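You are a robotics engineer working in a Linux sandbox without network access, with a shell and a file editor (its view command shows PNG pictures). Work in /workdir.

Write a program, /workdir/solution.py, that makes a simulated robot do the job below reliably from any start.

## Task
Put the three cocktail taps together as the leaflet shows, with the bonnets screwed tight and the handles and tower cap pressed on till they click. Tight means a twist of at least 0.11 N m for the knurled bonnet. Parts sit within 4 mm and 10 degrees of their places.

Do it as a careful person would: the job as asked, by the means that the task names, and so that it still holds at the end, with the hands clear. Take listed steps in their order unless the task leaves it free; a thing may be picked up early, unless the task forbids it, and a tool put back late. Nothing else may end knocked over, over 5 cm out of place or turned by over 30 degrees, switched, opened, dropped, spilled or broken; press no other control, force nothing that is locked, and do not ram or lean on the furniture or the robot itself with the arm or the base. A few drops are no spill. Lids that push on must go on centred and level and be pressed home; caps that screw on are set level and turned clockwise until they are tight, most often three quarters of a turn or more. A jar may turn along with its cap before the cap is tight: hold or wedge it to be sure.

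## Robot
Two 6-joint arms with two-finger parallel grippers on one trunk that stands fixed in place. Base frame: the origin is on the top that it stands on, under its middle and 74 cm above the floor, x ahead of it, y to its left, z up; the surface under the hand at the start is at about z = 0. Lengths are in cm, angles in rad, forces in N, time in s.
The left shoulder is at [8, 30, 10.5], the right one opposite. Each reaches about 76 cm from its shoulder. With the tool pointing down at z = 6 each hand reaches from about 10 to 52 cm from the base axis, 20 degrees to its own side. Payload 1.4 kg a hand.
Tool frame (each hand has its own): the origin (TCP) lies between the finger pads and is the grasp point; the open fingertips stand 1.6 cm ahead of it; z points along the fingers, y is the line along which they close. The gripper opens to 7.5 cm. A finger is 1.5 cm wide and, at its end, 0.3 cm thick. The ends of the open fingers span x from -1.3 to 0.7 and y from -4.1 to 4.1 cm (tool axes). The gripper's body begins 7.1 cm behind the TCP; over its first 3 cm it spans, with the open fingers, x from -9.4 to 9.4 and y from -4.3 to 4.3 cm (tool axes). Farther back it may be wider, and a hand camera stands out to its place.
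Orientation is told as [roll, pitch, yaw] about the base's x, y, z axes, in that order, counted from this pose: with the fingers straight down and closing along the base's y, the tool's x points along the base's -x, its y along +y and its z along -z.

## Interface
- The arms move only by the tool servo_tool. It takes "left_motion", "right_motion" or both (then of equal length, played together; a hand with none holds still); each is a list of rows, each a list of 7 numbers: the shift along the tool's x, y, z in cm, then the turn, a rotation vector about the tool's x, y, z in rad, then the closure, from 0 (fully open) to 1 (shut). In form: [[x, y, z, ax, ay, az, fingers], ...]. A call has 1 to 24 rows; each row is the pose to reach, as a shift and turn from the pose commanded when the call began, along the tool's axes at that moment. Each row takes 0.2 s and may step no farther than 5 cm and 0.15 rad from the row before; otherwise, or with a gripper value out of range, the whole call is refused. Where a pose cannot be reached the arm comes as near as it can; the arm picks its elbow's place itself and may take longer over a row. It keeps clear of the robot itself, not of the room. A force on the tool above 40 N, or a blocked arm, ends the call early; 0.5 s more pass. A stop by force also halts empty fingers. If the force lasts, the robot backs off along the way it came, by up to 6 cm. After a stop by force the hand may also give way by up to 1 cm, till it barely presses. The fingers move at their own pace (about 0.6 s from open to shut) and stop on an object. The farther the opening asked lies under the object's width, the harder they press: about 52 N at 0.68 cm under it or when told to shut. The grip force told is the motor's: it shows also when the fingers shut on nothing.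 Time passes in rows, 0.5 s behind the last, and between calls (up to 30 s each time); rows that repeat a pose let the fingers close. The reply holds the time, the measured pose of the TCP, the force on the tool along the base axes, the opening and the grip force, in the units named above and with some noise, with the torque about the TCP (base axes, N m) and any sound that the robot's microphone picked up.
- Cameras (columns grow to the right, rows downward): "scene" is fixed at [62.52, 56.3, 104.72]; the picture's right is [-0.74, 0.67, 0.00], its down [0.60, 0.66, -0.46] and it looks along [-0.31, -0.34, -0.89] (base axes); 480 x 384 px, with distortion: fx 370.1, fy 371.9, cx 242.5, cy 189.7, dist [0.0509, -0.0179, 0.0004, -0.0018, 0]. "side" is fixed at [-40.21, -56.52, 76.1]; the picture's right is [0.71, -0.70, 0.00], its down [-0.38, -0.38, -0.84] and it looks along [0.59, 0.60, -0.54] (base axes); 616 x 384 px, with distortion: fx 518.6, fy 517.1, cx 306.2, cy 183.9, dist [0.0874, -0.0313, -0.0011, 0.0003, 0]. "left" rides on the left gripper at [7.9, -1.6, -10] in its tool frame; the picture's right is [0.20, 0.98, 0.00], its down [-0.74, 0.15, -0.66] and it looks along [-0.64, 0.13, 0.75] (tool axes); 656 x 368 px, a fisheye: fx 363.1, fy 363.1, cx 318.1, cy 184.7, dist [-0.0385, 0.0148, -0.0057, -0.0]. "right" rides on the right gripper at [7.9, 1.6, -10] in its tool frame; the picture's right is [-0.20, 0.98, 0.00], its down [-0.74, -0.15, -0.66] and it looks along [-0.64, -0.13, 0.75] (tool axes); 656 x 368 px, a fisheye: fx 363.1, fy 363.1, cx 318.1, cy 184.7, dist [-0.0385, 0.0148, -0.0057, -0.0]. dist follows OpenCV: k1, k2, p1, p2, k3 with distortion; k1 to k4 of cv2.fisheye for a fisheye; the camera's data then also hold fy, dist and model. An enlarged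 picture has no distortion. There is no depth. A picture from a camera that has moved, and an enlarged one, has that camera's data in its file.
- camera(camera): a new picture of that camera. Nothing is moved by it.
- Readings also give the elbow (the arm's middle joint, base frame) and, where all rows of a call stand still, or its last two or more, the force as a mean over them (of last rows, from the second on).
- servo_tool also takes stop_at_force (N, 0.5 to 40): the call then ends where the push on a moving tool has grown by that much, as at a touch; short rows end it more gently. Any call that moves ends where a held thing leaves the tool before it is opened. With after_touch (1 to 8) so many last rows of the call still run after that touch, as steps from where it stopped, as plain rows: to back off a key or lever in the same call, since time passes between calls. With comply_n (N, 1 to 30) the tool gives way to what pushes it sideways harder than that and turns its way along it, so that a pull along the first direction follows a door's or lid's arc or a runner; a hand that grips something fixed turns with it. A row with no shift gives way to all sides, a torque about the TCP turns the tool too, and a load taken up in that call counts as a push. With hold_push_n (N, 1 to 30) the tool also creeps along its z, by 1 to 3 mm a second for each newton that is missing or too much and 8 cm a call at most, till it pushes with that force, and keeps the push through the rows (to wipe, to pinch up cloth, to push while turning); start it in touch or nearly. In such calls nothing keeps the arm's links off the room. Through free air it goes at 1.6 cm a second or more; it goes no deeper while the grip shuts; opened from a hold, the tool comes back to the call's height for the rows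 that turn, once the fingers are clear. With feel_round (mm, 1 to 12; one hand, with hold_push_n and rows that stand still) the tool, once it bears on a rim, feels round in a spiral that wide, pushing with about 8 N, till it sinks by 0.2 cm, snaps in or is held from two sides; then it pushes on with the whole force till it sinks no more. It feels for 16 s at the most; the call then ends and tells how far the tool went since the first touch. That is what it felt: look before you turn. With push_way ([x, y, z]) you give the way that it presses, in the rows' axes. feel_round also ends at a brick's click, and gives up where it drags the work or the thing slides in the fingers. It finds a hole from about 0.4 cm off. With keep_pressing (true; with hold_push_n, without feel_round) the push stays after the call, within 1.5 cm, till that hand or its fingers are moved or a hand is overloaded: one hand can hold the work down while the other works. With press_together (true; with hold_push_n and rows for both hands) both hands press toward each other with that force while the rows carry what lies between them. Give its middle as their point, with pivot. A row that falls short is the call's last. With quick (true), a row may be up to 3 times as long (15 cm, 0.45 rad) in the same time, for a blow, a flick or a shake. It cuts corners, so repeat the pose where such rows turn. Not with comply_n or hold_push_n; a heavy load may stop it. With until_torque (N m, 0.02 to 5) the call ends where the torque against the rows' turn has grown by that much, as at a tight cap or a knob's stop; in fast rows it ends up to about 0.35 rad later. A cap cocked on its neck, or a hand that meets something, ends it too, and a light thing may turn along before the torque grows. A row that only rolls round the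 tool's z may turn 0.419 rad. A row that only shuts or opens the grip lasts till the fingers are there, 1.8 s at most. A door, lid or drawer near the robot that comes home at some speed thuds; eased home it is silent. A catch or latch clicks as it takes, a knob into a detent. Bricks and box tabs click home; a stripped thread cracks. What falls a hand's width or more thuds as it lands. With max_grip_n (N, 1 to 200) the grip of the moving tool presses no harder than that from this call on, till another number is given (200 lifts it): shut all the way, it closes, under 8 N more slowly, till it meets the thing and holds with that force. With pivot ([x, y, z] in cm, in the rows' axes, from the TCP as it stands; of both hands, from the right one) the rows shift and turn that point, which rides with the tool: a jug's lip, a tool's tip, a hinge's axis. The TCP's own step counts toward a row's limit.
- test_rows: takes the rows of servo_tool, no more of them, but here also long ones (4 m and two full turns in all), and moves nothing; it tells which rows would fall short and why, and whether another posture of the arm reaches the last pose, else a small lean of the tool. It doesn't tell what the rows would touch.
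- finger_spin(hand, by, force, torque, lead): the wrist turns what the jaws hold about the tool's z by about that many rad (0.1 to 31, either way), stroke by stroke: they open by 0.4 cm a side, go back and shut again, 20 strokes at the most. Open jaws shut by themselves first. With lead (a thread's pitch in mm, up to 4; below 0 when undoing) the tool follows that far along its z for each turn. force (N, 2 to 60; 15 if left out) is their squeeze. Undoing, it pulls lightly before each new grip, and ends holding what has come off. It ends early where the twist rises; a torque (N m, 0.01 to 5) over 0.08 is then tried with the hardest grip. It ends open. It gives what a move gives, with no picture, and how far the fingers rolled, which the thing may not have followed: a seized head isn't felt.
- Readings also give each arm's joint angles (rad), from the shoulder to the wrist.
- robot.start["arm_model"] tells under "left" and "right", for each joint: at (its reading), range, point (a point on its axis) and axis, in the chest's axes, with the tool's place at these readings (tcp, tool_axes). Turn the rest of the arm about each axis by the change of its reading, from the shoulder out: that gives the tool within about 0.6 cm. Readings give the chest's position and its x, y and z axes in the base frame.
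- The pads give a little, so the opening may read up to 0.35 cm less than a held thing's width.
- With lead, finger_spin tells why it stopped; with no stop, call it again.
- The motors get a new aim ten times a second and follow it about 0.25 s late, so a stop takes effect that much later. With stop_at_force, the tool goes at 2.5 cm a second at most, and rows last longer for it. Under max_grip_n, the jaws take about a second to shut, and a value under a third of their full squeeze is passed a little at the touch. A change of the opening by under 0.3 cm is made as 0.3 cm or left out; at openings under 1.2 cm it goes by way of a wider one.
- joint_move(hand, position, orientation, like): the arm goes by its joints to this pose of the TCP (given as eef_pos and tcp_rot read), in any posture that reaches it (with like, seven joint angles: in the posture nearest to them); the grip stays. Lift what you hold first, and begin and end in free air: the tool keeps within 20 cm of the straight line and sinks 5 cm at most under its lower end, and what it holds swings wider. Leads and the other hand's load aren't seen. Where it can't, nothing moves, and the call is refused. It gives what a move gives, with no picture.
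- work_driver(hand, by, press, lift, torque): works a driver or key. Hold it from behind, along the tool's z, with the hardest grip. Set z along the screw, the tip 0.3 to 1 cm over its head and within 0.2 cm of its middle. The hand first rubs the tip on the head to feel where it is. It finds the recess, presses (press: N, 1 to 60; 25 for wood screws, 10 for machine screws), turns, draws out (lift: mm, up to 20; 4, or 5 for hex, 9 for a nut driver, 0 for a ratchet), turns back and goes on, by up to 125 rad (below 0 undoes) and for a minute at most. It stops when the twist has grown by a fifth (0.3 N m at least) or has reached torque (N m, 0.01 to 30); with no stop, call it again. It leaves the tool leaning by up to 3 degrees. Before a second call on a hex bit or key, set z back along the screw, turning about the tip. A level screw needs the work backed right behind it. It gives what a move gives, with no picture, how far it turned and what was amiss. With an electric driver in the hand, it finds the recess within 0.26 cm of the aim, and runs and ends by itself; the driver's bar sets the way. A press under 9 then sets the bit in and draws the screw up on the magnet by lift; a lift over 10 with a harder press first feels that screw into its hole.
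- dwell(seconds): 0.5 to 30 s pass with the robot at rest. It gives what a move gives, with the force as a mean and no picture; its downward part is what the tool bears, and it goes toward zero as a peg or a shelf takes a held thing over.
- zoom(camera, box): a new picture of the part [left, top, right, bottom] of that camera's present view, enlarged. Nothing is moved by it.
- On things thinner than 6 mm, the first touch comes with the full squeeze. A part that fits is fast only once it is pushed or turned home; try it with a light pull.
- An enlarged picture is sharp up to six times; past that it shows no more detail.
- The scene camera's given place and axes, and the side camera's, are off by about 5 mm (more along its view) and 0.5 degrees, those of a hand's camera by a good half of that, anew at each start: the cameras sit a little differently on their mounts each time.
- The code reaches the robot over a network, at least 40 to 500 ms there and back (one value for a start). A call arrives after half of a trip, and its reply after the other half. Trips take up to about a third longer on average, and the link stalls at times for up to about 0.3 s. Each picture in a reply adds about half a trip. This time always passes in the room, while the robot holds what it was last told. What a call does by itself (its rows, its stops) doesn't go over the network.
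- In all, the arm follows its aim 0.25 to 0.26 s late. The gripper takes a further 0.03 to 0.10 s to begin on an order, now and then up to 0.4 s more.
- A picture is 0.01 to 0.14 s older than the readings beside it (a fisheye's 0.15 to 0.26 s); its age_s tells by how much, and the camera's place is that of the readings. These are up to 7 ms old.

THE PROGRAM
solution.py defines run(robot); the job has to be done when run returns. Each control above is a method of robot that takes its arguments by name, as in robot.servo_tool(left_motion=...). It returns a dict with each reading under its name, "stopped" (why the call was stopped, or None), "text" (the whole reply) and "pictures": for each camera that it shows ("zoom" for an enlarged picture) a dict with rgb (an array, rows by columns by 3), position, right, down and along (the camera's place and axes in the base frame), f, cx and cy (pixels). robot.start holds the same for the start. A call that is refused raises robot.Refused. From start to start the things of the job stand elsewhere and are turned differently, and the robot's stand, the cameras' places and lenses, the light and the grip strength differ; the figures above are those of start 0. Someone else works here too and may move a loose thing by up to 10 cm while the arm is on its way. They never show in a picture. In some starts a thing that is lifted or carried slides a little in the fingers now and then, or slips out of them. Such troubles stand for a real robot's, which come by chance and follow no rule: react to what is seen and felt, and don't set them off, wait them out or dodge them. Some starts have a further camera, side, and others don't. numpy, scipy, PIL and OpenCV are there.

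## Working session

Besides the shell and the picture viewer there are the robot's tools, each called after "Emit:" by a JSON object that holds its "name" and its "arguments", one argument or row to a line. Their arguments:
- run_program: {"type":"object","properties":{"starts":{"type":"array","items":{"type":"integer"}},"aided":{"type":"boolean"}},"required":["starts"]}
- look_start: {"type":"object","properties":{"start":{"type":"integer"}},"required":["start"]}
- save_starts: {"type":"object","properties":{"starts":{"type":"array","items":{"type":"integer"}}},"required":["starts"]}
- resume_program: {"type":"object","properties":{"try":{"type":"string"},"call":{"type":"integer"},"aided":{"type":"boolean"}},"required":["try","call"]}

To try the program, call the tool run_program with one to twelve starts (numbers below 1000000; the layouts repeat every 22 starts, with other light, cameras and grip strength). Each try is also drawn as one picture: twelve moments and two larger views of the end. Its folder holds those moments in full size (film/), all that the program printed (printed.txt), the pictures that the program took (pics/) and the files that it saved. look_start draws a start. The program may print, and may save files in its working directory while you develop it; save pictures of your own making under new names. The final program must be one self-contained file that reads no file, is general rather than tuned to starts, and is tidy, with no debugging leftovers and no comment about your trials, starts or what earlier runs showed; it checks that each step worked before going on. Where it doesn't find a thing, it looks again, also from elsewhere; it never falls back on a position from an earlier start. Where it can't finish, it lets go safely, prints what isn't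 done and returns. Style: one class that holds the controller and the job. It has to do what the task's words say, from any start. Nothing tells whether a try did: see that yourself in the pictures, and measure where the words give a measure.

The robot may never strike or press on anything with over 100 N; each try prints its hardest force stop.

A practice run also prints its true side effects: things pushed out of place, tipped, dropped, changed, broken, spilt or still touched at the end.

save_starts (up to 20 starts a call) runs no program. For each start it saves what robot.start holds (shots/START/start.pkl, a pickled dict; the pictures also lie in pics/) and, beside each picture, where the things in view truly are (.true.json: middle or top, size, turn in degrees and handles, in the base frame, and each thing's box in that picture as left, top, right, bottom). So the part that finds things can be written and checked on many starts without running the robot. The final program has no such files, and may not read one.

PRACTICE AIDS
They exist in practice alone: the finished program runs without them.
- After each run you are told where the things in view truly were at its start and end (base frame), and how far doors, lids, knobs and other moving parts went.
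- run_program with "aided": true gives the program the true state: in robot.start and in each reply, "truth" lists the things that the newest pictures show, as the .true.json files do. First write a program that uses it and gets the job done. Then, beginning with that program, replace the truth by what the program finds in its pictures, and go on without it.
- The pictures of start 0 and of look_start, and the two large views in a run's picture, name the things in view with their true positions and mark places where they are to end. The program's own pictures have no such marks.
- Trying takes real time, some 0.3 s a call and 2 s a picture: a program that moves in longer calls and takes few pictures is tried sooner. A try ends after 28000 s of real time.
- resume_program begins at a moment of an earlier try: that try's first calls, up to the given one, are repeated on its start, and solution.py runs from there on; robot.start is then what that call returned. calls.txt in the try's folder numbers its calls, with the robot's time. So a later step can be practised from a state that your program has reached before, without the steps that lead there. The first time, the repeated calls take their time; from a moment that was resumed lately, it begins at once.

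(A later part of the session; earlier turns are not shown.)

```bash
cd /workdir && cat src/d_motion.py
```

```text
Setback = RuntimeError      # a step did not go as planned and has to be tried anew
TROUBLES = (Setback, ValueError)


class TapAssembly:
    """The controller of the two arms and the job."""

    def __init__(self, robot):
        self.robot = robot
        self.reply = robot.start
        self.random = np.random.default_rng(0)
        self.sounds = []
        self.stand = np.eye(4)      # the robot's base frame in the world
        self.cameras = [Record(name=name, lens=picture)
                        for name, picture in robot.start["pictures"].items() if name not in SIDE]
        self.things = []
        self.piece = None           # the thing that is being mounted
        self.todo = sum(STEPS, [])
        self.room = []
        self.unseen = []            # where things may stand that are not found yet
        self.doubts = []            # finds that have shown only once: (thing, its pose before, the sight)
        self.arms = []
        for hand in SIDE:
            arm = Record(name=hand, lens=robot.start["pictures"][hand], width=7.5, squeeze=None, held=None,
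                         flaws=USUAL_FLAWS, sights=[], drift=np.eye(4), barred=[])
            arm.read = read_pose(robot.start, hand)
            arm.eye = inv(self.footing(arm) @ arm.read) @ make_view(arm.lens).pose      # the camera in the tool frame
            self.arms.append(arm)

    # ------------------------------------------------------------ where the arms truly are

    @staticmethod
    def footing(arm):
        return shift(6, 30 * SIDE[arm.name])

    def foot(self, arm, flaws):
        return arm.drift @ self.stand @ self.footing(arm) @ twist(flaws[:6])

    @staticmethod
    def bend(q, flaws):
        """How far the joints truly stand from their readings: offsets, and sag under the links' weight."""
        return np.r_[0, flaws[6:11]] + gravity_torques(q) @ (np.eye(4, 6, 1) * flaws[11:, None])

    def frames(self, arm, q, flaws=None):
        flaws = arm.flaws if flaws is None else flaws
        foot = self.foot(arm, flaws)
        return [foot @ F for F in chain(q + self.bend(q, flaws))]

    @staticmethod
    def joints(arm):
        return solve_joints(arm.read)

    @staticmethod
    def within_limits(q):
        return bool(((q > LIMITS[0] - 0.005) & (q < LIMITS[1] + 0.005)).all())

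    def tool(self, arm):
        return self.frames(arm, self.joints(arm))[6]

    def joints_for(self, arm, poses):
        """The readings at which the tool truly stands at these poses."""
        true = q = solve_joints(inv(self.foot(arm, arm.flaws)) @ poses)
        for _ in range(2):
            q = true - self.bend(q, arm.flaws)
        return q

    def learn(self, arm, view, seen, truly, doubt):
        """Refits the arm's flaws, given that a thing that truly stands at a pose, within doubt, was seen."""
        cover = inv(seen.info + np.diag([0.01] * 3 + [1.0] * 3)) + np.diag(np.square(doubt))
        arm.sights.append((view.joints, inv(self.frames(arm, view.joints)[6]) @ seen.pose, inv(truly),
                           inv(np.linalg.cholesky(cover))))
        q, in_tool, back, weight = (np.array(v) for v in zip(*arm.sights))

        def misfit(flaws):
            off = weight @ untwist(back @ self.frames(arm, q, flaws)[6] @ in_tool)[..., None]
            return np.r_[off.ravel(), (flaws - USUAL_FLAWS) / FLAW_SPREAD]

        arm.flaws = least_squares(misfit, arm.flaws, x_scale=FLAW_SPREAD, loss="soft_l1", f_scale=2, max_nfev=20).x

    # ------------------------------------------------------------ keeping clear

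    def balls(self, arm, q, width, load=None):
        """Middles (posture, ball, xyz) and radii of the balls that make up an arm and its load."""
        F = self.frames(arm, q)
        groups = [(6, hand_balls(arm.name, width))] + [(i, np.array(b)) for i, b in LINK_BALLS.items()]
        if load is not None:
            points = HULLS[load.kind]
            cell = max(np.ptp(points, axis=0).max() / 12, 0.7)
            points = apply(load.grip, points[np.unique(np.round(points / cell), axis=0, return_index=True)[1]])
            groups.append((6, np.c_[points, np.full(len(points), 0.1)]))
        middles = [b[:, :3] @ np.swapaxes(F[i][:, :3, :3], 1, 2) + F[i][:, None, :3, 3] for i, b in groups]
        return np.concatenate(middles, 1), np.concatenate([b[:, 3] for _, b in groups])

    def gaps(self, arm, q, width, load=None, but=(), finesse=1.0, alone=False):
        """For each posture, the arm's gaps to its joints' limits, to itself, to the room, to where things are unseen,
        to the things and to the other arm. The fingers' gaps count finesse times."""
        wrist = SHOULDER[0] + np.sin(q[:, 1:4].cumsum(1)) @ [UPPER_ARM, FOREARM, WRIST]
        spare = np.minimum(np.minimum(q - LIMITS[0], LIMITS[1] - q).min(1), 0.4 * q[:, 2] ** 2)
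        gaps = np.tile(np.nan_to_num(np.minimum(150 * spare - 4, wrist - 4), nan=-9.0), (6, 1))
        ok = gaps[0] > -5
        if not ok.any():
            return gaps
        middles, radii = self.balls(arm, q[ok], width, load)
        far = np.array([middles[..., 2], *np.full((3, *middles.shape[:2]), 99.0)])
        for i, S in [(0, S) for S in self.room] + [(1, S) for S in self.unseen]:
            far[i] = np.minimum(far[i], (middles @ S[:, :3].T - S[:, 3]).max(2))
        for thing in self.things:
            if thing.lost or thing is arm.held or any(thing is b for b in but):
                continue
            local = apply(inv(thing.pose), middles)
            lo, hi = BOUNDS[thing.kind]
            near = np.maximum(lo - local, local - hi).max(2) < radii + 3
            if near.any():
                far[2, near] = np.minimum(far[2, near], distance(local[near], SHAPES[thing.kind].solids))
        for other in self.arms:
            if other is not arm and not alone:
                their, sizes = self.balls(other, self.joints(other)[None], other.width, other.held)
                near = np.maximum(their[0].min(0) - middles, middles - their[0].max(0)).max(2) < 12
                far[3, near] = (cdist(middles[near], their[0]) - sizes - 2).min(1, initial=99)
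        far -= radii
        far[..., :FINGER_BALLS] *= finesse
        upper = np.flatnonzero(radii == LINK_BALLS[1][0][3])
        hand = middles[:, FINGER_BALLS:upper[0], None] - middles[:, None, upper]
        own = (norm(hand, axis=3) - radii[FINGER_BALLS:upper[0], None] - radii[upper]).min((1, 2))
        gaps[1:, ok] = [np.minimum(own, 2 * leeway(arm.name, q[ok]) - 0.3), *far.min(2)]
        return gaps

    def route(self, arm, start, goal):
        """Postures between which the arm goes freely from start to goal."""
        ends = np.array([start, goal])
        if not self.within_limits(goal):
            raise Setback("a pose is out of the %s arm's reach" % arm.name)
        slack = self.gaps(arm, ends, arm.width, arm.held) - 0.15
        slack = np.maximum(slack.min(0), np.minimum(slack, 0.5))
        barred = [q for q in arm.barred if not near_any(q, ends)]

        def blocked(q):
            need = np.minimum((slack[:, None] + 0.12 * norm((q[:, None] - ends) * LEVERS, axis=2)).min(2), 2.2)
            return (self.gaps(arm, q, arm.width, arm.held) < need).any(0) | near_any(q, barred)

        def free(path):
            return not blocked(spaced(path, 1.5)).any()

        def toll(q):
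            """A way counts more where it raises or tips a load."""
            if not arm.held:
                return np.ones(len(q))
            load = self.frames(arm, np.vstack([ends, q]))[6] @ arm.held.grip
            return 1 + np.maximum(load[2:, 2, 3] - load[:2, 2, 3].max() - 3, 0) / 3 \
                + 5 * norm(load[2:, :3, 2] - load[1, :3, 2], axis=1)

        def effort(path):
            q = spaced(path, 4)
            return norm(np.diff(q, axis=0) * LEVERS, axis=1) @ np.convolve(toll(q), (1, 1), "valid")

        if free(ends):
            return ends
        q, ways = ends, []
        for wide in (0.15, 0.3, *[0.6] * 14):
            more = self.scatter(arm, ends, wide)
            q = np.vstack([q, more[~blocked(more)]])
            path = cheapest_way(q, toll(q), free)
            ways += [] if path is None else [path]
            if ways and (toll(ways[-1]).max() < 2.5 or len(ways) > 7):
                break
        if not ways:
            raise Setback("no free way for the %s arm" % arm.name)
        path = min(ways, key=effort)
        least = effort(path)
        for _ in range(20 * len(path)):         # takes out detours, of all joints or of some
            q = spaced(path, 5)
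            i, j = np.sort(self.random.choice(len(q), 2, replace=False))
            some = self.random.random(6) < self.random.choice((0.3, 1))
            part = np.where(some, np.linspace(q[i], q[j], j + 1 - i), q[i:j + 1])
            other = np.vstack([q[:i], part, q[j + 1:]])
            if effort(other) < 0.98 * least and free(part):
                path, least = other, effort(other)
        return path

    def scatter(self, arm, ends, wide, count=1000):
        """Postures about the way between two. In many of them a load is only shifted and turned level."""
        share = self.random.uniform(-0.1, 1.1, (count, 1)).clip(0, 1)
        noise = self.random.normal(size=(count, 6)) * wide
        q = ends[0] + share * (ends[1] - ends[0]) + noise * self.random.random((count, 1)) * 1.5
        if arm.held:
            way = line(*self.frames(arm, ends)[6] @ arm.held.grip)
            way = way[(share[:, 0] * (len(way) - 1)).astype(int)]
            loads = turn(2, 2.5 * noise[:, 3]) @ way
            loads[:, :3, 3] = way[:, :3, 3] + noise[:, :3] * [22, 22, 6] + 2 * Z
            q = np.vstack([q[:count // 3], self.joints_for(arm, loads @ inv(arm.held.grip))])
        return q[np.isfinite(q).all(1)]

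    # ------------------------------------------------------------ moving

    def call(self, name, **arguments):
        try:
            reply = getattr(self.robot, name)(**arguments)
        except self.robot.Refused as refusal:
            raise Setback("the robot refused a call: %s" % refusal) from None
        if "t" in reply:
            self.reply = reply
            for arm in self.arms:
                arm.read = read_pose(reply, arm.name)
        self.sounds += [line for line in reply["text"].splitlines() if line.startswith("heard")]
        return reply

    def play(self, arm, poses, **options):
        """Sends poses in the arm's own frame as rows. Gives why the arm stopped short, if it did."""
        closure = 1 - (arm.width if arm.squeeze is None else arm.squeeze) / 7.5
        aim = arm.read
        poses = [P for A, B in zip([aim, *poses], poses) for P in line(A, B, 4.5, 0.145)[1:]]
        for i in range(0, len(poses), 24):
            rows = [[*map(float, untwist(inv(aim) @ P)), float(closure)] for P in poses[i:i + 24]]
            reply = self.call("servo_tool", **{arm.name + "_motion": rows}, **options)
            aim = poses[i:i + 24][-1]
            stop = reply["stopped"] or next((k for k in reply if "out of reach" in k), None)
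            if arm.held and self.reply[arm.name + "_width"] < arm.held.hold.width / 2:
                thing, arm.held = arm.held, None
                thing.pose, thing.lost, thing.fell = shift(*(thing.pose + 2 * self.tool(arm))[:3, 3] / 3), True, True
                raise Setback("the %s slipped out of the fingers" % thing.kind)
            if stop:
                return stop
        return None

    def travel(self, arm, goal):
        """Goes to a posture by a free way."""
        self.swing(arm, self.route(arm, self.joints(arm), goal))

    def swing(self, arm, path):
        q = spaced(path, 0.3)
        poses = chain(q)[6]
        steps = untwist(inv(poses[:-1]) @ poses[1:])
        way = np.r_[0, np.maximum(norm(steps[:, :3], axis=1) / 3.0, norm(steps[:, 3:], axis=1) / 0.11).cumsum()]
        marks = np.linspace(0, way[-1], 2 + int(way[-1]))[1:]
        rows = list(poses[np.searchsorted(way, marks - 1e-9)])
        stop = self.play(arm, rows + rows[-1:] * 2)
        if stop:
            ahead = norm((q - self.joints(arm)) * LEVERS, axis=1).argmin() + 12
            arm.barred.append(q[min(ahead, len(q) - 1)])
            raise Setback("the %s arm stopped on its way: %s" % (arm.name, stop))

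    def slide(self, arm, goal, step=1.0, rest=2, **options):
        """Moves the tool straight to a pose in the world. Gives why it stopped short, if it did."""
        way = self.joints_for(arm, line(self.tool(arm), goal, 0.2))[1:]
        end = next(filter(self.within_limits, way[::-1]), self.joints(arm))
        rows = list(line(arm.read, chain(end)[6], step, 0.06)[1:])
        return self.play(arm, rows + rows[-1:] * rest, **options) or "out of reach" * (not self.within_limits(way[-1]))

    def open_to(self, arm, width):
        if arm.squeeze is not None or abs(width - arm.width) > 0.05:
            arm.width, arm.squeeze = width, None
            self.play(arm, [arm.read] * 2)
```

```bash
cd /workdir && cat src/e_more.py
```

```text
    # ------------------------------------------------------------ finding the loose things

    def solids(self, but=()):
        return [S for thing in self.things if not thing.lost and not any(thing is b for b in but)
                for S in moved(self.pose_of(thing), SHAPES[thing.kind].solids)]

    def occupied(self, points, things):
        """Which points lie within the outline of a thing or of the robot's stand, seen from above."""
        return np.any([distance(points * [1, 1, 0] + 0.1 * Z, self.room) < 0]
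                      + [covers(thing, points) for thing in things if not thing.lost], 0)

    def floors(self, points, thing):
        """How high a missing thing would lie at each of the points; NaN where it cannot be, or be told from another."""
        heights = np.where(self.occupied(points, []) | (norm((points - self.stand[:3, 3])[:, :2], axis=1) < 6.5), np.nan, 0)
        for other in self.things:
            if other.lost or other.pose[2, 3] > 10:
                continue
            if thing.fell and thing.kind not in FLAT and other.kind in TOPS:
                heights = np.maximum(heights, covers(other, points) * (other.pose[2, 3] + TOPS[other.kind]))
            elif not thing.fell and RANK.get(other.kind, 0) <= RANK.get(thing.kind, 99):
                heights[covers(other, points)] = np.nan
        return heights.round(1)

    def inspect(self, camera, thing, reach, aim=None, known=False):
        """Looks closely at a thing. Gives its pose, if it shows within reach of where it should be."""
        middle, size = shift(*middle_of(thing.kind, thing.pose)), np.ptp(BOUNDS[thing.kind], axis=0).max()
        view = self.look(camera, middle[:3, 3] if aim is None else aim,
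                         norm(np.ptp(BOUNDS[thing.kind], axis=0)) / 2 + reach, [thing])
        yaws = (0,) if is_round(thing.kind, thing.pose) else (0, -4, 4)
        poses = [middle @ turn(2, a * DEG) @ inv(middle) @ thing.pose for a in yaws]
        if thing.fell and not known:
            poses += [propped(thing.kind, pose, out, rise) for pose in poses for out in (X, -X, Y, -Y)
                      for rise in ((1, 2, 3) if thing.kind in FLAT else (0.7, 1.5)) if rise < size / 4.5]
        lean = 0.04 if thing.fell else 0.01
        seen = track(SHAPES[thing.kind], poses, view, reach, [1, 1, 0.3, lean, lean, 0.1 if len(yaws) > 1 else 1e-4],
                     inv(thing.pose) @ middle, True, 180 if thing.pose[2, 2] < 0.7 and not known else 12 * thing.fell)
        match, paint, share = PROOF[thing.kind]
        seen.sure = seen.match > match - 0.05 and seen.share > 0.2 if known \
            else seen.match > match and seen.paint >= paint and seen.share > share and self.stands_out(thing, seen)
        return seen

    @staticmethod
    def stands_out(thing, seen):
        """Whether a small fallen thing shows by edges of its own, not by those of what it lies on."""
        return not thing.fell or thing.kind in FLAT or seen.own > 0.36

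    def scan(self, view, thing, count):
        """The likeliest poses in a view of a missing thing."""
        kind, spots, found = thing.kind, SPOTS.reshape(-1, 3), []
        size = np.ptp(BOUNDS[kind], axis=0)[:2].max()
        step = np.clip(size / 16, 0.3, 1.5)
        half = step * round(min(20, 0.2 * view.pose[2, 3] / step))
        floors = self.floors(spots, thing)
        shown = shows(view, spots + np.outer(np.nan_to_num(floors) + 1, Z)).reshape(SPOTS.shape[:2])
        floors[~maximum_filter(shown, 1 + 2 * int(size / 9)).ravel()] = np.nan
        for floor, rest in product(np.unique(floors[floors > -1]), RESTS[kind] if thing.fell else [np.eye(4)]):
            mask = maximum_filter(np.pad((floors == floor).reshape(SPOTS.shape[:2]), 1), 1 + 2 * thing.fell)
            yaws = range(-32, 33, 8) if kind == "leaflet" else (0,) if is_round(kind, rest) \
                else range(0, 171 if kind in FLAT else 353, 8)
            rest = shift(*-middle_of(kind, rest)[:2] * thing.fell) @ rest
            poses = [shift(*tile + floor * Z) @ turn(2, a * DEG) @ rest for a in yaws
                     for tile in np.unique(np.round(spots[floors == floor] / (2 * half)), axis=0) * 2 * half]

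            def allowed(places):
                return mask[tuple(np.clip((places[:, :2] - TABLE[0]) / 2 + 1.5, 0, np.add(SPOTS.shape[:2], 1))
                                  .astype(int).T)]

            found += search(SHAPES[kind], poses, [altered(view, screens=[])], square(half, step), step,
                            count + 4 * thing.fell, max(2, size / 4), allowed, BOUNDS[kind].mean(0) * thing.fell)
        if thing.fell:
            found = [(self.merit(view, thing, M, step), M) for score, M, _ in found if score > 0.15]
        found.sort(key=lambda place: -place[0])
        return [M for score, M, *_ in found[:count] if score > (0 if thing.fell else LIKELY[kind])]

    def merit(self, view, thing, pose, step):
        """How far above doubt it is that a view shows a fallen thing within a step of a pose."""
        s, middle = SHAPES[thing.kind], shift(*middle_of(thing.kind, pose))
        widths = np.geomspace(1 + step * view.f / norm((middle - view.pose)[:3, 3]), 0.9, 4)
        seen = judged(s, fit(s, pose, [view], [0.5, 0.5, 0.2, 0.03, 0.03, 0.1], widths, inv(pose) @ middle), view)
        edges_found = seen.match if thing.kind in FLAT else seen.match / 2 + seen.own * 0.6
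        return (edges_found + 0.3 * seen.paint - 0.4) * min(seen.share, 0.8) * self.possible(thing, seen.pose)

    def outlooks(self, cameras, thing, near, radius, count):
        """Views of where a thing may lie about a point, each of where earlier ones showed least."""
        spots = SPOTS[::2, ::2].reshape(-1, 3)
        spots = spots + np.outer(self.floors(spots, thing) + 1, Z)
        spots = spots[spots[:, 2] > 0]
        need = np.exp(-np.square(norm(spots[:, :2] - near[:2], axis=1) / radius))
        around = np.exp(-np.square(cdist(spots, spots) / 12))
        for n in range(count):
            middle = spots[(around @ need).argmax()]
            for camera in cameras(middle):
                view = self.look(camera, middle, min(radius, 22))
                need[shows(view, spots)] *= 0.3
                yield view
            need[norm(spots - middle, axis=1) < 9] *= 0.5

    def overhead(self, point):
        """Brings the camera of a free hand high over a point. Gives its arm, if one gets there."""
        options = []
        for arm in self.arms:
            if arm.held is None:
                q, eyes = self.viewpoints(arm, point, 26, 45, alone=True)
                options += [(eye[2] / norm(eye - point) - norm((p - self.joints(arm)) * LEVERS) / 400, arm, p)
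                            for p, eye in zip(q, eyes[:, :3, 3]) if not hidden(point[None], eye, self.solids())[0]]
        if not options:
            return []
        _, arm, q = max(options, key=lambda option: option[0])
        self.go_and_look(arm, q)
        return [arm]

    def go_and_look(self, arm, q):
        self.use(arm)
        arm.drift = np.eye(4)
        self.travel(arm, q)
        self.open_to(arm, 7.5)

    def missing(self, kinds):
        return [thing for thing in self.things if thing.lost and thing.kind in kinds]

    def panoramas(self, cameras):
        return (self.look(camera, np.array([0, 0, 8.0]), 99) for camera in cameras)

    def search_views(self, views, kinds=LIKELY, confirming=True):
        """Goes through views till no thing of these kinds is missing."""
        while self.missing(kinds) and (view := next(views, None)):
            for kind in kinds:
                wanted = self.missing([kind])
                for M in self.scan(view, wanted[-1], len(wanted) + 2) if wanted else ():
                    if wanted and self.possible(wanted[-1], M):
                        seen = self.inspect(view.camera, altered(wanted[-1], pose=M), 1 if kind in ROUND else 5)
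                        if seen.sure:
                            self.doubts += [(wanted[-1], wanted[-1].pose, seen)] * (kind != "leaflet")
                            self.note(wanted.pop(), seen)
            if confirming:
                self.confirm()

    def note(self, thing, seen):
        """Takes a find down. Less striking things that were thought to stand at that place are missing again."""
        thing.pose, thing.lost = seen.pose if thing.fell else levelled(seen.pose, 0), False
        thing.tumbled |= thing.fell
        for other in self.things:
            if RANK.get(other.kind, 0) > RANK.get(thing.kind, 99) and not (other.lost or other.done or thing.fell):
                other.lost = covers(thing, other.pose[None, :3, 3])[0]

    def confirm(self):
        """Looks from elsewhere at the things that have shown only once. Those that do not show again are missing."""
        self.doubts.sort(key=lambda doubt: doubt[2].pose[1, 3])
        while self.doubts:
            thing, before, first = self.doubts[-1]
            if not thing.lost:
                reach = 1 if first.view.camera.name in SIDE else 3
                seen = self.inspect(self.face(thing, first.view.pose[:3, 3]), thing, reach, None, True)
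                off = norm(middle_of(thing.kind, seen.pose) - middle_of(thing.kind, thing.pose))
                seen.sure &= not thing.fell or seen.share > 0.45 and seen.match > PROOF[thing.kind][0] - 0.02
                thing.pose, thing.lost = before, True
                if seen.sure and off < reach + (1 if thing.kind in FLAT else 0.4) and self.possible(thing, seen.pose) \
                        and self.stands_out(thing, seen):
                    self.note(thing, seen)
                    if thing.kind == "stocked rack":
                        self.unpack(thing, (first, seen))
            self.doubts.pop()

    def possible(self, thing, pose):
        """Whether a thing seen at a pose is not another that is known, nor the rim of the tray's seat."""
        off, middle = inv(STEPS[0][0][1]) @ pose, middle_of(thing.kind, pose)[None]
        inside = thing.fell and distance(middle + 0.3 * Z, self.solids([thing]))[0] < 0
        return self.floors(middle, thing)[0] > -1 and not inside \
            and not (thing.kind == "tray" and norm(off[:2, 3]) < 2.5 and abs(off[0, 0]) > 0.99 and off[2, 3] < -0.25)

    def unpack(self, rack, sights):
        """Takes down what stands in the rack, the badges by their colours."""
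        holders = [shift(0, y, 1.4) for y in RACK_ROW]
        colours = max(permutations(BADGES), key=lambda order: sum(
            painted(SHAPES[colour], seen.pose @ at, seen.view)[0] for colour, at in zip(order, holders) for seen in sights))
        rack.kind = "rack"
        for colour, at in zip(colours, holders):
            self.things += [thing_at(kind, rack.pose @ at @ shift(x, 0, z))
                            for kind, x, z in ((colour, 0, 0), ("handle", 5.2, 0), ("lever", -5.2, -0.9))]

    def survey(self, attempt):
        """Finds all things, and meanwhile learns where the hands truly are."""
        middle, small = np.array([-10.0, 0, 0]), thing_at("bonnet", None)
        self.search_views(self.panoramas(self.cameras), list(LIKELY)[:4], False)
        self.search_views(self.outlooks(lambda point: self.cameras, small, middle, 40, 5), LIKELY, False)
        low, behind = block((-99, -99, 0), (99, 99, 10)), block((9, -99, 0), (99, 99, 28))
        for arm in self.arms:
            self.unseen = [low] + [behind] * len(self.missing(["leaflet"]))
            self.gauge_camera(arm)
            self.gauge_arm(arm)
        self.unseen = [low] + [behind] * len(self.missing(["leaflet"]))
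        self.confirm()
        self.search_views(self.outlooks(self.overhead, small, middle, 40, 24))
        self.unseen = [behind] * len(self.missing(["leaflet"]))

    def find_again(self, thing):
        """Looks for a thing that is not where it was: there again, near there, then all over the table."""
        near = np.array([-10.0, 0, 0]) if thing.pose is None else thing.pose[:3, 3] * [1, 1, 0]
        self.unseen.append(block((-99, -99, 0), (99, 99, 9)))
        if thing.pose is not None and not thing.fell:
            seen = self.inspect(self.face(thing), thing, 1, None, True)
            if seen.sure:
                thing.pose, thing.lost = seen.pose, False
        for cameras, radius, count in ((self.overhead, 14, 4), (lambda point: self.cameras, 14, 2),
                                       (self.overhead, 40, 14), (lambda point: self.cameras, 40, 5)):
            thing.fell |= thing.kind not in LIKELY and thing.lost
            self.search_views(self.outlooks(cameras, thing, near, radius, count), [thing.kind])
        self.unseen.pop()
        if thing.lost:
            thing.fell = thing.kind in PARTS
            raise Setback("the %s was not found" % thing.kind)
```

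```bash
cd /workdir && cat src/c_shapes.py
```

```text
# ---------------------------------------------------------------- the things

def fingers(width):
    """The gripper's fingers in the tool frame."""
    tip, corner = ($t0x, 0, $t0z), ($b0x, 0, $b0z)
    back = [($a0x, $a0y, $a0z), ($a1x, $a1y, $a1z), ($a2x, $a2y, $a2z)]
    slant = [($b1x, $b1y, $b1z), ($b2x, $b2y, $b2z)]
    pieces = ([tip, corner, *back[:2], slant[0], (0.45, 0, -0.7), (-0.6, 0.15, 1.5), (-2.4, 0.05, -0.6)],
              [*back[1:], slant[1], (0.45, 0, -0.7), (-2.4, 0.05, -0.6), (0.4, 0.4, -6), (0.4, 2.4, -6),
               (-7, 0.6, -6), (-7, 2.3, -6)])
    finger = shape(solids=[ConvexHull(p).equations * [1, 1, 1, -1] for p in pieces],
                   lines=[(tip, corner), (tip, back[0]), back[:2], back[1:], slant])
    hand = joined(*[(np.diag([1, k, 1, 1]) @ shift(y=width / 2), finger) for k in (1, -1)])
    hand.solids.append(block((-9.7, -6.3, -12), (1.1, 6.3, -6.0)))
    return hand


FINGERTIPS = edges(fingers(0), Z, 0.15)[0]


def touching(poses, spot, way):
    """Shifts tool poses so that the shut fingertips come down to a spot's height and up to it along a way.
    Also gives how far above their lowest point they touch."""
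    skin = FINGERTIPS @ np.swapaxes(poses[:, :3, :3], 1, 2)
    lowest = skin[..., 2].min(1)
    ahead = np.where(skin[..., 2] < lowest[:, None] + 1.05, skin @ way, -9)
    first = ahead > ahead.max(1, keepdims=True) - 0.03
    touch = (skin * first[..., None]).sum(1) / first.sum(1)[:, None]
    poses = poses.copy()
    poses[:, :3, 3] = spot - np.c_[touch[:, :2], lowest]
    return poses, touch[:, 2] - lowest


TAPS = (7.8, 0.0, -7.8)
NECK_X, NECK_Z, SLOT_X, SLOT_Z, COLUMN_Z, SEAT_X, PLATE_Z = $fx, 19.4, $sx, $sz, $colz, $seatx, 0.6
BADGES, FLAT, ROUND = ("red", "orange", "green"), ("tray", "grate"), ("cap", "lever", "bush", "bonnet", "handle")
RACK_ROW = (7.0, 0.0, -7.0)


def tower_shape():
    top = [(-4.8, y, 18.5) for y in (-9.8, -5.5, -2.5, 2.5, 5.5, 9.8)]
    sides = [(x, y, 16.6) for x in (-6.6, -3.0) for y in (-10, -5, -3, 3, 5, 10)]
    column = [(2.6 * np.cos(a), 2.6 * np.sin(a), z) for a in np.arange(6) * 60 * DEG for z in (4, 10)]
    body = shape(
        solids=[cone($cr, 0, $cr, COLUMN_Z, 20), block((-3.2, -1.6, 15), (-1, 1.6, 18.4))]
        + moved(shift(SEAT_X), walls(5.08, 12.59, 0.4, $seatz)),
        lines=frame(SEAT_X - $seata, SEAT_X + $seata, -$seatb, $seatb, $seatz),
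        rings=[ring(Z * COLUMN_Z, $cr), ring(Z * COLUMN_Z, $cri), ring(Z * $footz, $fr)]
        + [ring((x, y, PLATE_Z), 0.48) for x in ($wx0, $wx1) for y in ($wy, -$wy)],
        cones=[(Z * 2, Z * 19.9, $cr, $cr)],
        paint=[("brass", p) for p in top + sides + column]
        + [("dark", (x, y, PLATE_Z)) for x in (-15, -9, 1) for y in (-10, -5, 5, 10)])
    tap = shape(
        solids=[block((SLOT_X - $sw, -$sl, 18), (SLOT_X + $sw, $sl, SLOT_Z)),
                rod((NECK_X, 0, 16.5), (NECK_X, 0, NECK_Z), $fro, 12), rod((-6.5, 0, 16.4), (-11.4, 0, 16.4), 1.2),
                rod((-6.5, 0, 16.4), (-7.7, 0, 16.4), 1.6), rod((-11.2, 0, 16.4), (-12.5, 0, 15.3), 0.9, 6),
                rod((-12.6, 0, 15.6), (-13.07, 0, 12.3), 0.55, 8)],
        lines=frame(SLOT_X - $hw, SLOT_X + $hw, -$hl, $hl, SLOT_Z)
        + frame(SLOT_X - $sw, SLOT_X + $sw, -$sl, $sl, SLOT_Z),
        rings=[ring((NECK_X, 0, NECK_Z), r) for r in ($fro, $fri)],
        cones=[((NECK_X, 0, 17.7), (NECK_X, 0, NECK_Z - 0.1), $fro, $fro),
               (($sp0x, 0, 14.4), ($sp1x, 0, 12.6), $sp0r, $sp0r)])
    bar = rounded(($bx0, -$by, $bz0), ($bx1, $by, $bz1), $br)
    plate = rounded(($px0, -$py, $pz0), ($px1, $py, PLATE_Z), $pr)
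    return joined(*[(np.eye(4), s) for s in (body, bar, plate)], *[(shift(y=y), tap) for y in TAPS])


def badge_shape(colour):
    disc = lathe([(0, -$dt), ($dr, -$dt), ($dr, $dt), (0, $dt)],
                 [(colour, (x, y, z)) for x, y in ((1.5, 0), (-1.5, 0), (1.2, 1.2), (-1.2, -1.2)) for z in (0.4, -0.4)])
    tab = shape(solids=[block((-0.25, -$tabw, 0), (0.25, $tabw, 1.7))],
                lines=[((x, y, 0.2), (x, y, 1.6)) for x in (-0.25, 0.25) for y in (-$tabw, $tabw)]
                + frame(-$tabt, $tabt, -$tabb, $tabb, $tabz))
    middle = shift(z=$dz) @ turn(1, np.pi / 2)
    return altered(joined((middle, disc), (np.eye(4), tab)), disc=middle)


def rack_shape():
    board = shape(solids=[block((-$rx0, -$ry, 0), ($rx1, $ry, 1.4))],
                  lines=frame(-$rx0, $rx1, -$ry, $ry, 1.4) + frame(-$rx2, $rx3, -$ry2, $ry2, 0),
                  paint=[("wood", (x, y, 1.4)) for x in (-6, -2.7, 2.7, 6) for y in (-9.5, -3.5, 3.5, 9.5)])
    holder = shape(solids=[block((-0.75, -1.45, 1.4), (0.75, 1.45, $holdz))])
    return joined((np.eye(4), board), *[(shift(y=y), holder) for y in RACK_ROW])


def tray_shape():
    a, b, h = $traya, $trayb, 2.2

    def sides(a, b, z):
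        return [((x, 0.6 - b, z), (x, b - 0.6, z)) for x in (a, -a)] + [((0.6 - a, y, z), (a - 0.6, y, z)) for y in (b, -b)]

    return shape(solids=[block((-a, -b, 0), (a, b, 0.15)), *walls(a, b, 0.15, h)],
                 lines=sides($rima, $rimb, h) + sides(a, b, $trayl),
                 soft=frame(-$trayc, $trayc, -$trayd, $trayd, 0.15))


def grate_shape():
    a, b, h = $ga, $gb, $gh
    bars = shape(solids=[block((-a, -b, 0.8), (a, b, h))]
                 + [block((x - 0.2, -b, 0), (x + 0.2, b, h)) for x in (a - 0.2, 0.2 - a)],
                 lines=frame(-a, a, -b, b, h) + [((x, -b, 0), (x, b, 0)) for x in (a, -a)]
                 + [((-3.5, y + d, h), (3.5, y + d, h)) for y in np.linspace(-$gs, $gs, 18) for d in ($gw, -$gw)],
                 paint=[("dark", (x, y, h)) for x in (-3, 0, 3) for y in np.linspace(-10.5, 10.5, 8)])
    tab = rounded((-$gta, -$gtb, h), ($gta, $gtb, $gtz), 0.1)
    return altered(joined((np.eye(4), bars), (shift(y=$gty), tab), (shift(y=-$gty), tab)), pitch=2 * $gs / 17)


def band(colour, r, *heights):
    """Paint all round a turned shape."""
    return [(colour, (r * np.cos(a), r * np.sin(a), z)) for a in np.arange(6) * 60 * DEG for z in heights]


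def leaflet_shape():
    corners = [(0, -21, 0.3), (0, 21, 0.3), (14.85, 21, 26), (14.85, -21, 26)]
    return shape(solids=[ConvexHull(corners + [(17, 21, 0), (17, -21, 0)]).equations * [1, 1, 1, -1]],
                 lines=zip(corners, corners[1:] + corners[:1]),
                 paint=[("white", (14.85 * k, y, 0.4 + 25.7 * k)) for k in (0.03, 0.5, 0.97) for y in (-20, -9, 9, 20)])


SHAPES = {
    "leaflet": leaflet_shape(),
    "tower": tower_shape(), "rack": rack_shape(), "tray": tray_shape(), "grate": grate_shape(),
    **{colour: badge_shape(colour) for colour in BADGES},
    "cap": lathe([(0, 0), ($c0r, 0), ($c0r, $c0z), ($c1r, $c0z), ($c1r, $c1z), ($c2r, $c2z), (0.5, $c3z), (0, $c3z)],
                 band("brass", 1.7, 2.7) + band("brass", 2.7, 1.4)),
    "lever": lathe([(0, 0), ($l0r, 0), ($l1r, $l1z), ($l1r, $l2z), ($l2r, $l3z), ($l2r, $l4z), ($l3r, 4.6), (0, 4.6)]),
    "bush": lathe([(0, 0), ($ur, 0), ($ur3, $uz), ($ur2, $uH), ($uh, $uH), ($uh, 0.9)],
                  [("white", (x, y, 1.0)) for x in (-0.5, 0.5) for y in (-0.5, 0.5)]),
    "bonnet": lathe([(0, 0), ($nr, 0), ($nr, $nz), ($nr2, 2.2), ($nh, 2.2), ($nh, 2.0)], [("dark", Z * 2.2)]),
    "handle": lathe([(0, 0), ($h0r, 0), ($h0r, $h0z), ($h1r, $h0z), ($h2r, $h2z), ($h3r, $h3z), ($h4r, $h4z),
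                     ($h5r, $h5z), (0.3, 8.2), (0, 8.2)], band("brown", 1.1, 4.5, 6, 7.2)),
}
SHAPES["stocked rack"] = joined((np.eye(4), SHAPES["rack"]), *[
    (shift(x, y, 1.4), altered(SHAPES[kind], paint=[])) for y in RACK_ROW
    for x, kind in ((0, "red"), (5.2, "handle"))])
HULLS = {kind: hull(s, 1.5) for kind, s in SHAPES.items()}
BOUNDS = {kind: np.percentile(hull(s, 0.2), (0, 100), axis=0) + [[-0.5], [0.5]] for kind, s in SHAPES.items()}
# How a thing may lie once it has fallen, and how high the tops are on which it may land.
RESTS = {kind: [toppled(SHAPES[kind], a * DEG) for a in angles] for kind, angles in {
    "tray": (0,), "grate": (0,), "cap": (0, 90, 180), "bonnet": (0, 90, 180), "bush": (0, 90), "lever": (0, 94.4),
    "handle": (0, 86.6), **dict.fromkeys(BADGES, (0, 90))}.items()}
TOPS = {"tower": PLATE_Z, "rack": 1.4, "tray": 0.15, "grate": 1.5}
# What a fit has to reach to count: the share of its edges found, its colours, and the share of it that shows.
PROOF = {"leaflet": (0.72, 0.4, 0.5), "stocked rack": (0.68, 0.35, 0.55), "grate": (0.7, 0, 0.45),
         "tray": (0.66, 0, 0.6), "cap": (0.65, 0.5, 0.45), "bush": (0.6, 0.5, 0.7), "bonnet": (0.52, 0, 0.75),
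         "lever": (0.5, 0, 0.5), "handle": (0.6, 0, 0.5), **dict.fromkeys(BADGES, (0.55, 0.3, 0.5))}
# The things on the table, the most striking first, and the score from which a place is worth a closer look.
LIKELY = {"leaflet": 0.4, "stocked rack": 0.38, "grate": 0.42, "tray": 0.42, "cap": 0.42, "bush": 0.55, "bonnet": 0.25}
RANK = {kind: i for i, kind in enumerate(LIKELY)}
TABLE = np.array([[-46.0, -52.0], [32.0, 58.0]])       # the top about the tower; walls stand behind and to the left
SPOTS = np.mgrid[TABLE[0, 0]:TABLE[1, 0] + 1:2, TABLE[0, 1]:TABLE[1, 1] + 1:2, 0:1][..., 0].transpose(1, 2, 0)


def thing_at(kind, pose):
    return Record(kind=kind, pose=pose, lost=pose is None, fell=False, tumbled=False, shoves=[], placed=False,
                  done=False)


def is_round(kind, pose):
    """Whether a thing at a pose is the same however it is turned on the table."""
    return kind in ROUND and abs(pose[2, 2]) > 0.7


def alike(kind, pose):
    """The poses at which a thing lies as it does at the given one."""
    poses = pose @ turn(2, np.arange(0, 360, 10 if kind in ROUND else 180) * DEG)
    if kind == "bush" and pose[2, 2] < 0.7:
        return np.vstack([poses, poses @ shift(z=1) @ turn(1, np.pi)])
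    return poses[:1] if kind in BADGES and pose[2, 2] > 0.7 else poses


def covers(thing, points):
    """Which points lie within the outline of a thing, seen from above."""
    back = inv(levelled(thing.pose, 0))
    outer, local = apply(back @ thing.pose, HULLS[thing.kind])[:, :2], apply(back, points)[:, :2]
    return ((local > outer.min(0) - 0.5) & (local < outer.max(0) + 0.5)).all(1)


def propped(kind, pose, out, rise, overhang=0.0):
    """The pose of a lying thing once that side of it which lies toward out rests on something."""
    flat = levelled(pose, 0)
    points = apply(inv(flat) @ pose, HULLS[kind])
    hinge = out * (points @ out).min() + Z * points[:, 2].min()
    slope = np.arctan(rise / (np.ptp(points @ out) - overhang))
    return flat @ twist(np.r_[hinge, np.cross(out, Z) * slope]) @ shift(*-hinge) @ inv(flat) @ pose


def middle_of(kind, pose):
    return apply(pose, BOUNDS[kind].mean(0))


def pushes(kind, pose):
    """Where a fingertip can move a thing along, which way it presses there, and the ways it can then go.
    On a flat top it drags the thing."""
    flat = levelled(pose, 0)[:3, :3]
    ways = turn(2, np.arange(12) * 30 * DEG)[:, :3, :3] @ flat
    points = apply(pose, hull(SHAPES[kind], 0.3))
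    foot = np.r_[middle_of(kind, pose)[:2], points[:, 2].min() + 0.1]
    sides = [(apply(pose, spot), flat @ way) for spot, way in PARTS[kind].faces] or [
        (foot + R[:, 0] * local[np.abs(local[:, 1]) < 1, 0].min(), R[:, 0]) for R in ways for local in [(points - foot) @ R]]
    tops = [apply(pose, (x, y, 1.5)) for x in (-3.1, 3.1) for y in (-10.2, 10.2) if kind == "grate"]
    if kind in BADGES and abs(pose[2, 2]) < 0.3:
        tops = [apply(pose, 4 * Z) + 0.3 * Z]
    return [(spot, way, [way]) for spot, way in sides] + [(spot, -Z, ways[:, :, 0]) for spot in tops]


def pushed(kind, pose, spot, way, step=1.5):
    """The poses that a thing goes through as a spot on it is moved along, step by step."""
    while True:
        lever = (spot - middle_of(kind, pose)) * [1, 1, 0]
        angle = np.cross(lever, way)[2] * step / (GYRATION ** 2 + lever @ lever)
        pose, spot = shift(*spot + step * way) @ turn(2, angle) @ shift(*-spot) @ pose, spot + step * way
        yield pose


def holds(spot, width, tilts, best, yaws=(0,), bite=0.1, floor=0.12, margin=2.2, cost=0.0, out=0 * X):
    """Ways to hold a thing, with the fingers reaching past a spot on it by bite, but no lower than floor.
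    out leads away from the thing where it is held by a wall."""
    ways = []
    for tilt, yaw in product(tilts, yaws):
        pose = shift(*spot) @ pointing(tilt, yaw) @ shift(-np.clip(tilt / 100, -0.3, 0.15), 0, bite - 1.6)
        lowest = apply(pose, [(0.6, 0, 1.6), (-0.65, 0, 1.5), (-1.3, 0, 0.7)])[:, 2].min()
        ways.append(Record(pose=shift(z=max(floor - lowest, 0)) @ pose, width=width, opening=min(width + margin, 7.5),
                           cost=cost + 0.03 * abs(tilt - best), out=out, low=False))
    return ways


def rescue(kind, height, width, yaws=(0, 180), margin=2.2):
    """Ways to pick up a thing that has fallen over, at a height on its axis."""
    return [altered(hold, pose=inv(rest) @ hold.pose, low=spot[2] < 1)
            for rest in RESTS[kind][1:] for spot in [apply(rest, height * Z)]
            for hold in holds(spot, width, range(-50, 55, 10), 0, yaws, min(spot[2], 1.2), 0.08, margin)]


def both_sides(ways):
    return ways + [altered(hold, pose=turn(2, np.pi) @ hold.pose, out=-hold.out) for hold in ways]


def faces(spots, normal, thickness):
    """Where a wall, and its like at the other side of a thing, can be pushed: (spot, way)."""
    return [(np.multiply(spot, (k, k, 1)) - way * thickness / 2, way)
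            for spot in spots for k in (1, -1) for way in (normal, -normal)]


def part(holds, squeeze, depth, lift, rescue=(), aside=0.0, faces=(), click=False, snug=None):
    """depth: how far it goes in, the last of that snugly. lift: how far it is raised to be carried.
    aside: how far beside its place it is set down, to be pushed there."""
    return Record(holds=holds, squeeze=squeeze, depth=depth, snug=snug or depth, lift=lift, rescue=list(rescue),
                  aside=aside, faces=faces, click=click)


GYRATION = 7.0      # how far from their middle the friction of the tray and the grate acts
LOW, STEEP = range(-30, 50, 10), (-40, -30, -20, -10, 0, 10, *range(20, 65, 5), 70)
PARTS = {
    "tray": part(both_sides(holds((0, 11.87, 0), 0.35, LOW, 10, (0, 180), floor=0.65, cost=0.5, out=Y)
                            + [hold for y in (0, -8, 8) for hold in holds(
                                (4.37, y, 0), 0.35, LOW, 10, (90, -90), floor=0.65, cost=abs(y) / 5, out=X)]),
                 200, 0.63, 3.0, aside=3.7,
                 faces=faces([(4.35, y, 1.15) for y in (0, -3, 3, -9, 9)], X, 0.3) + faces([(0, 11.85, 1.15)], Y, 0.3)),
    "grate": part(both_sides(holds((0, 11, 1.85), 1.05, LOW, 15, (0, 180), floor=1.7, out=Y)), 200, 1.8, 3.0, aside=4.0,
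                  faces=faces([(0, 11, 2.1)], Y, 1.04) + faces([(0, 11, 2.1)], X, 2.4)
                  + faces([(0, 1, 0.75), (0, 10, 0.75)], X, 8.1)),
    "cap": part(holds(0.9 * Z, 5.4, STEEP, 20), 60, 0.95, 3.0, rescue("cap", 1.5, 5.4), click=True),
    "lever": part(holds(2.4 * Z, 0.8, range(15, 80, 5), 25, bite=0.3), 40, 1.6, 3.6, rescue("lever", 2.9, 0.8)),
    "bush": part(holds(0.38 * Z, 1.9, (*STEEP, 57), 25), 25, 3.0, 4.4, rescue("bush", 0.65, 1.9)),
    "bonnet": part(holds(0.4 * Z, 2.9, STEEP, 25) + holds(1.2 * Z, 2.9, (56, 58), 25), 40, 3.3, 4.9,
                   rescue("bonnet", 1.0, 2.9), snug=1.5),
    "handle": part(holds(5.2 * Z, 2.36, range(25, 75, 5), 35, bite=0.6), 60, 1.5, 4.0, rescue("handle", 5.8, 2.36),
                   click=True),
    **dict.fromkeys(BADGES, part(
        holds(3.6 * Z, 0.62, range(25, 75, 5), 35, (90, -90), cost=2.5)
        + [altered(hold, pose=shift(z=-0.9) @ hold.pose)
           for hold in holds(4.0 * Z, 5.0, range(25, 95, 5), 35, (0, 180), 1.4, margin=1.3)],
        40, 1.4, 3.6, rescue("red", 4.0, 5.0, (0, 25, -25, 45, -45, 180, 155, -155, 135, -135), 1.6)))}

# The leaflet's steps, each a list of parts with their places.
TAP_PARTS = {"lever": 17.8, "bush": 19.4, "bonnet": 19.1, "handle": 20.9}
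THREAD = 0.5        # how far a bonnet sinks as it is screwed down
STROKE_STEP = 7.5 * DEG
STEPS = [[("tray", shift(SEAT_X, 0, PLATE_Z))], [("grate", shift(SEAT_X, 0, 1.0))], [("cap", shift(z=19.0))],
         [(colour, shift(SLOT_X, y, 18.6)) for colour, y in zip(BADGES, TAPS)]] \
    + [[(kind, shift(NECK_X, y, z)) for y in taps] for taps in (TAPS[:1], TAPS[1:]) for kind, z in TAP_PARTS.items()]
```

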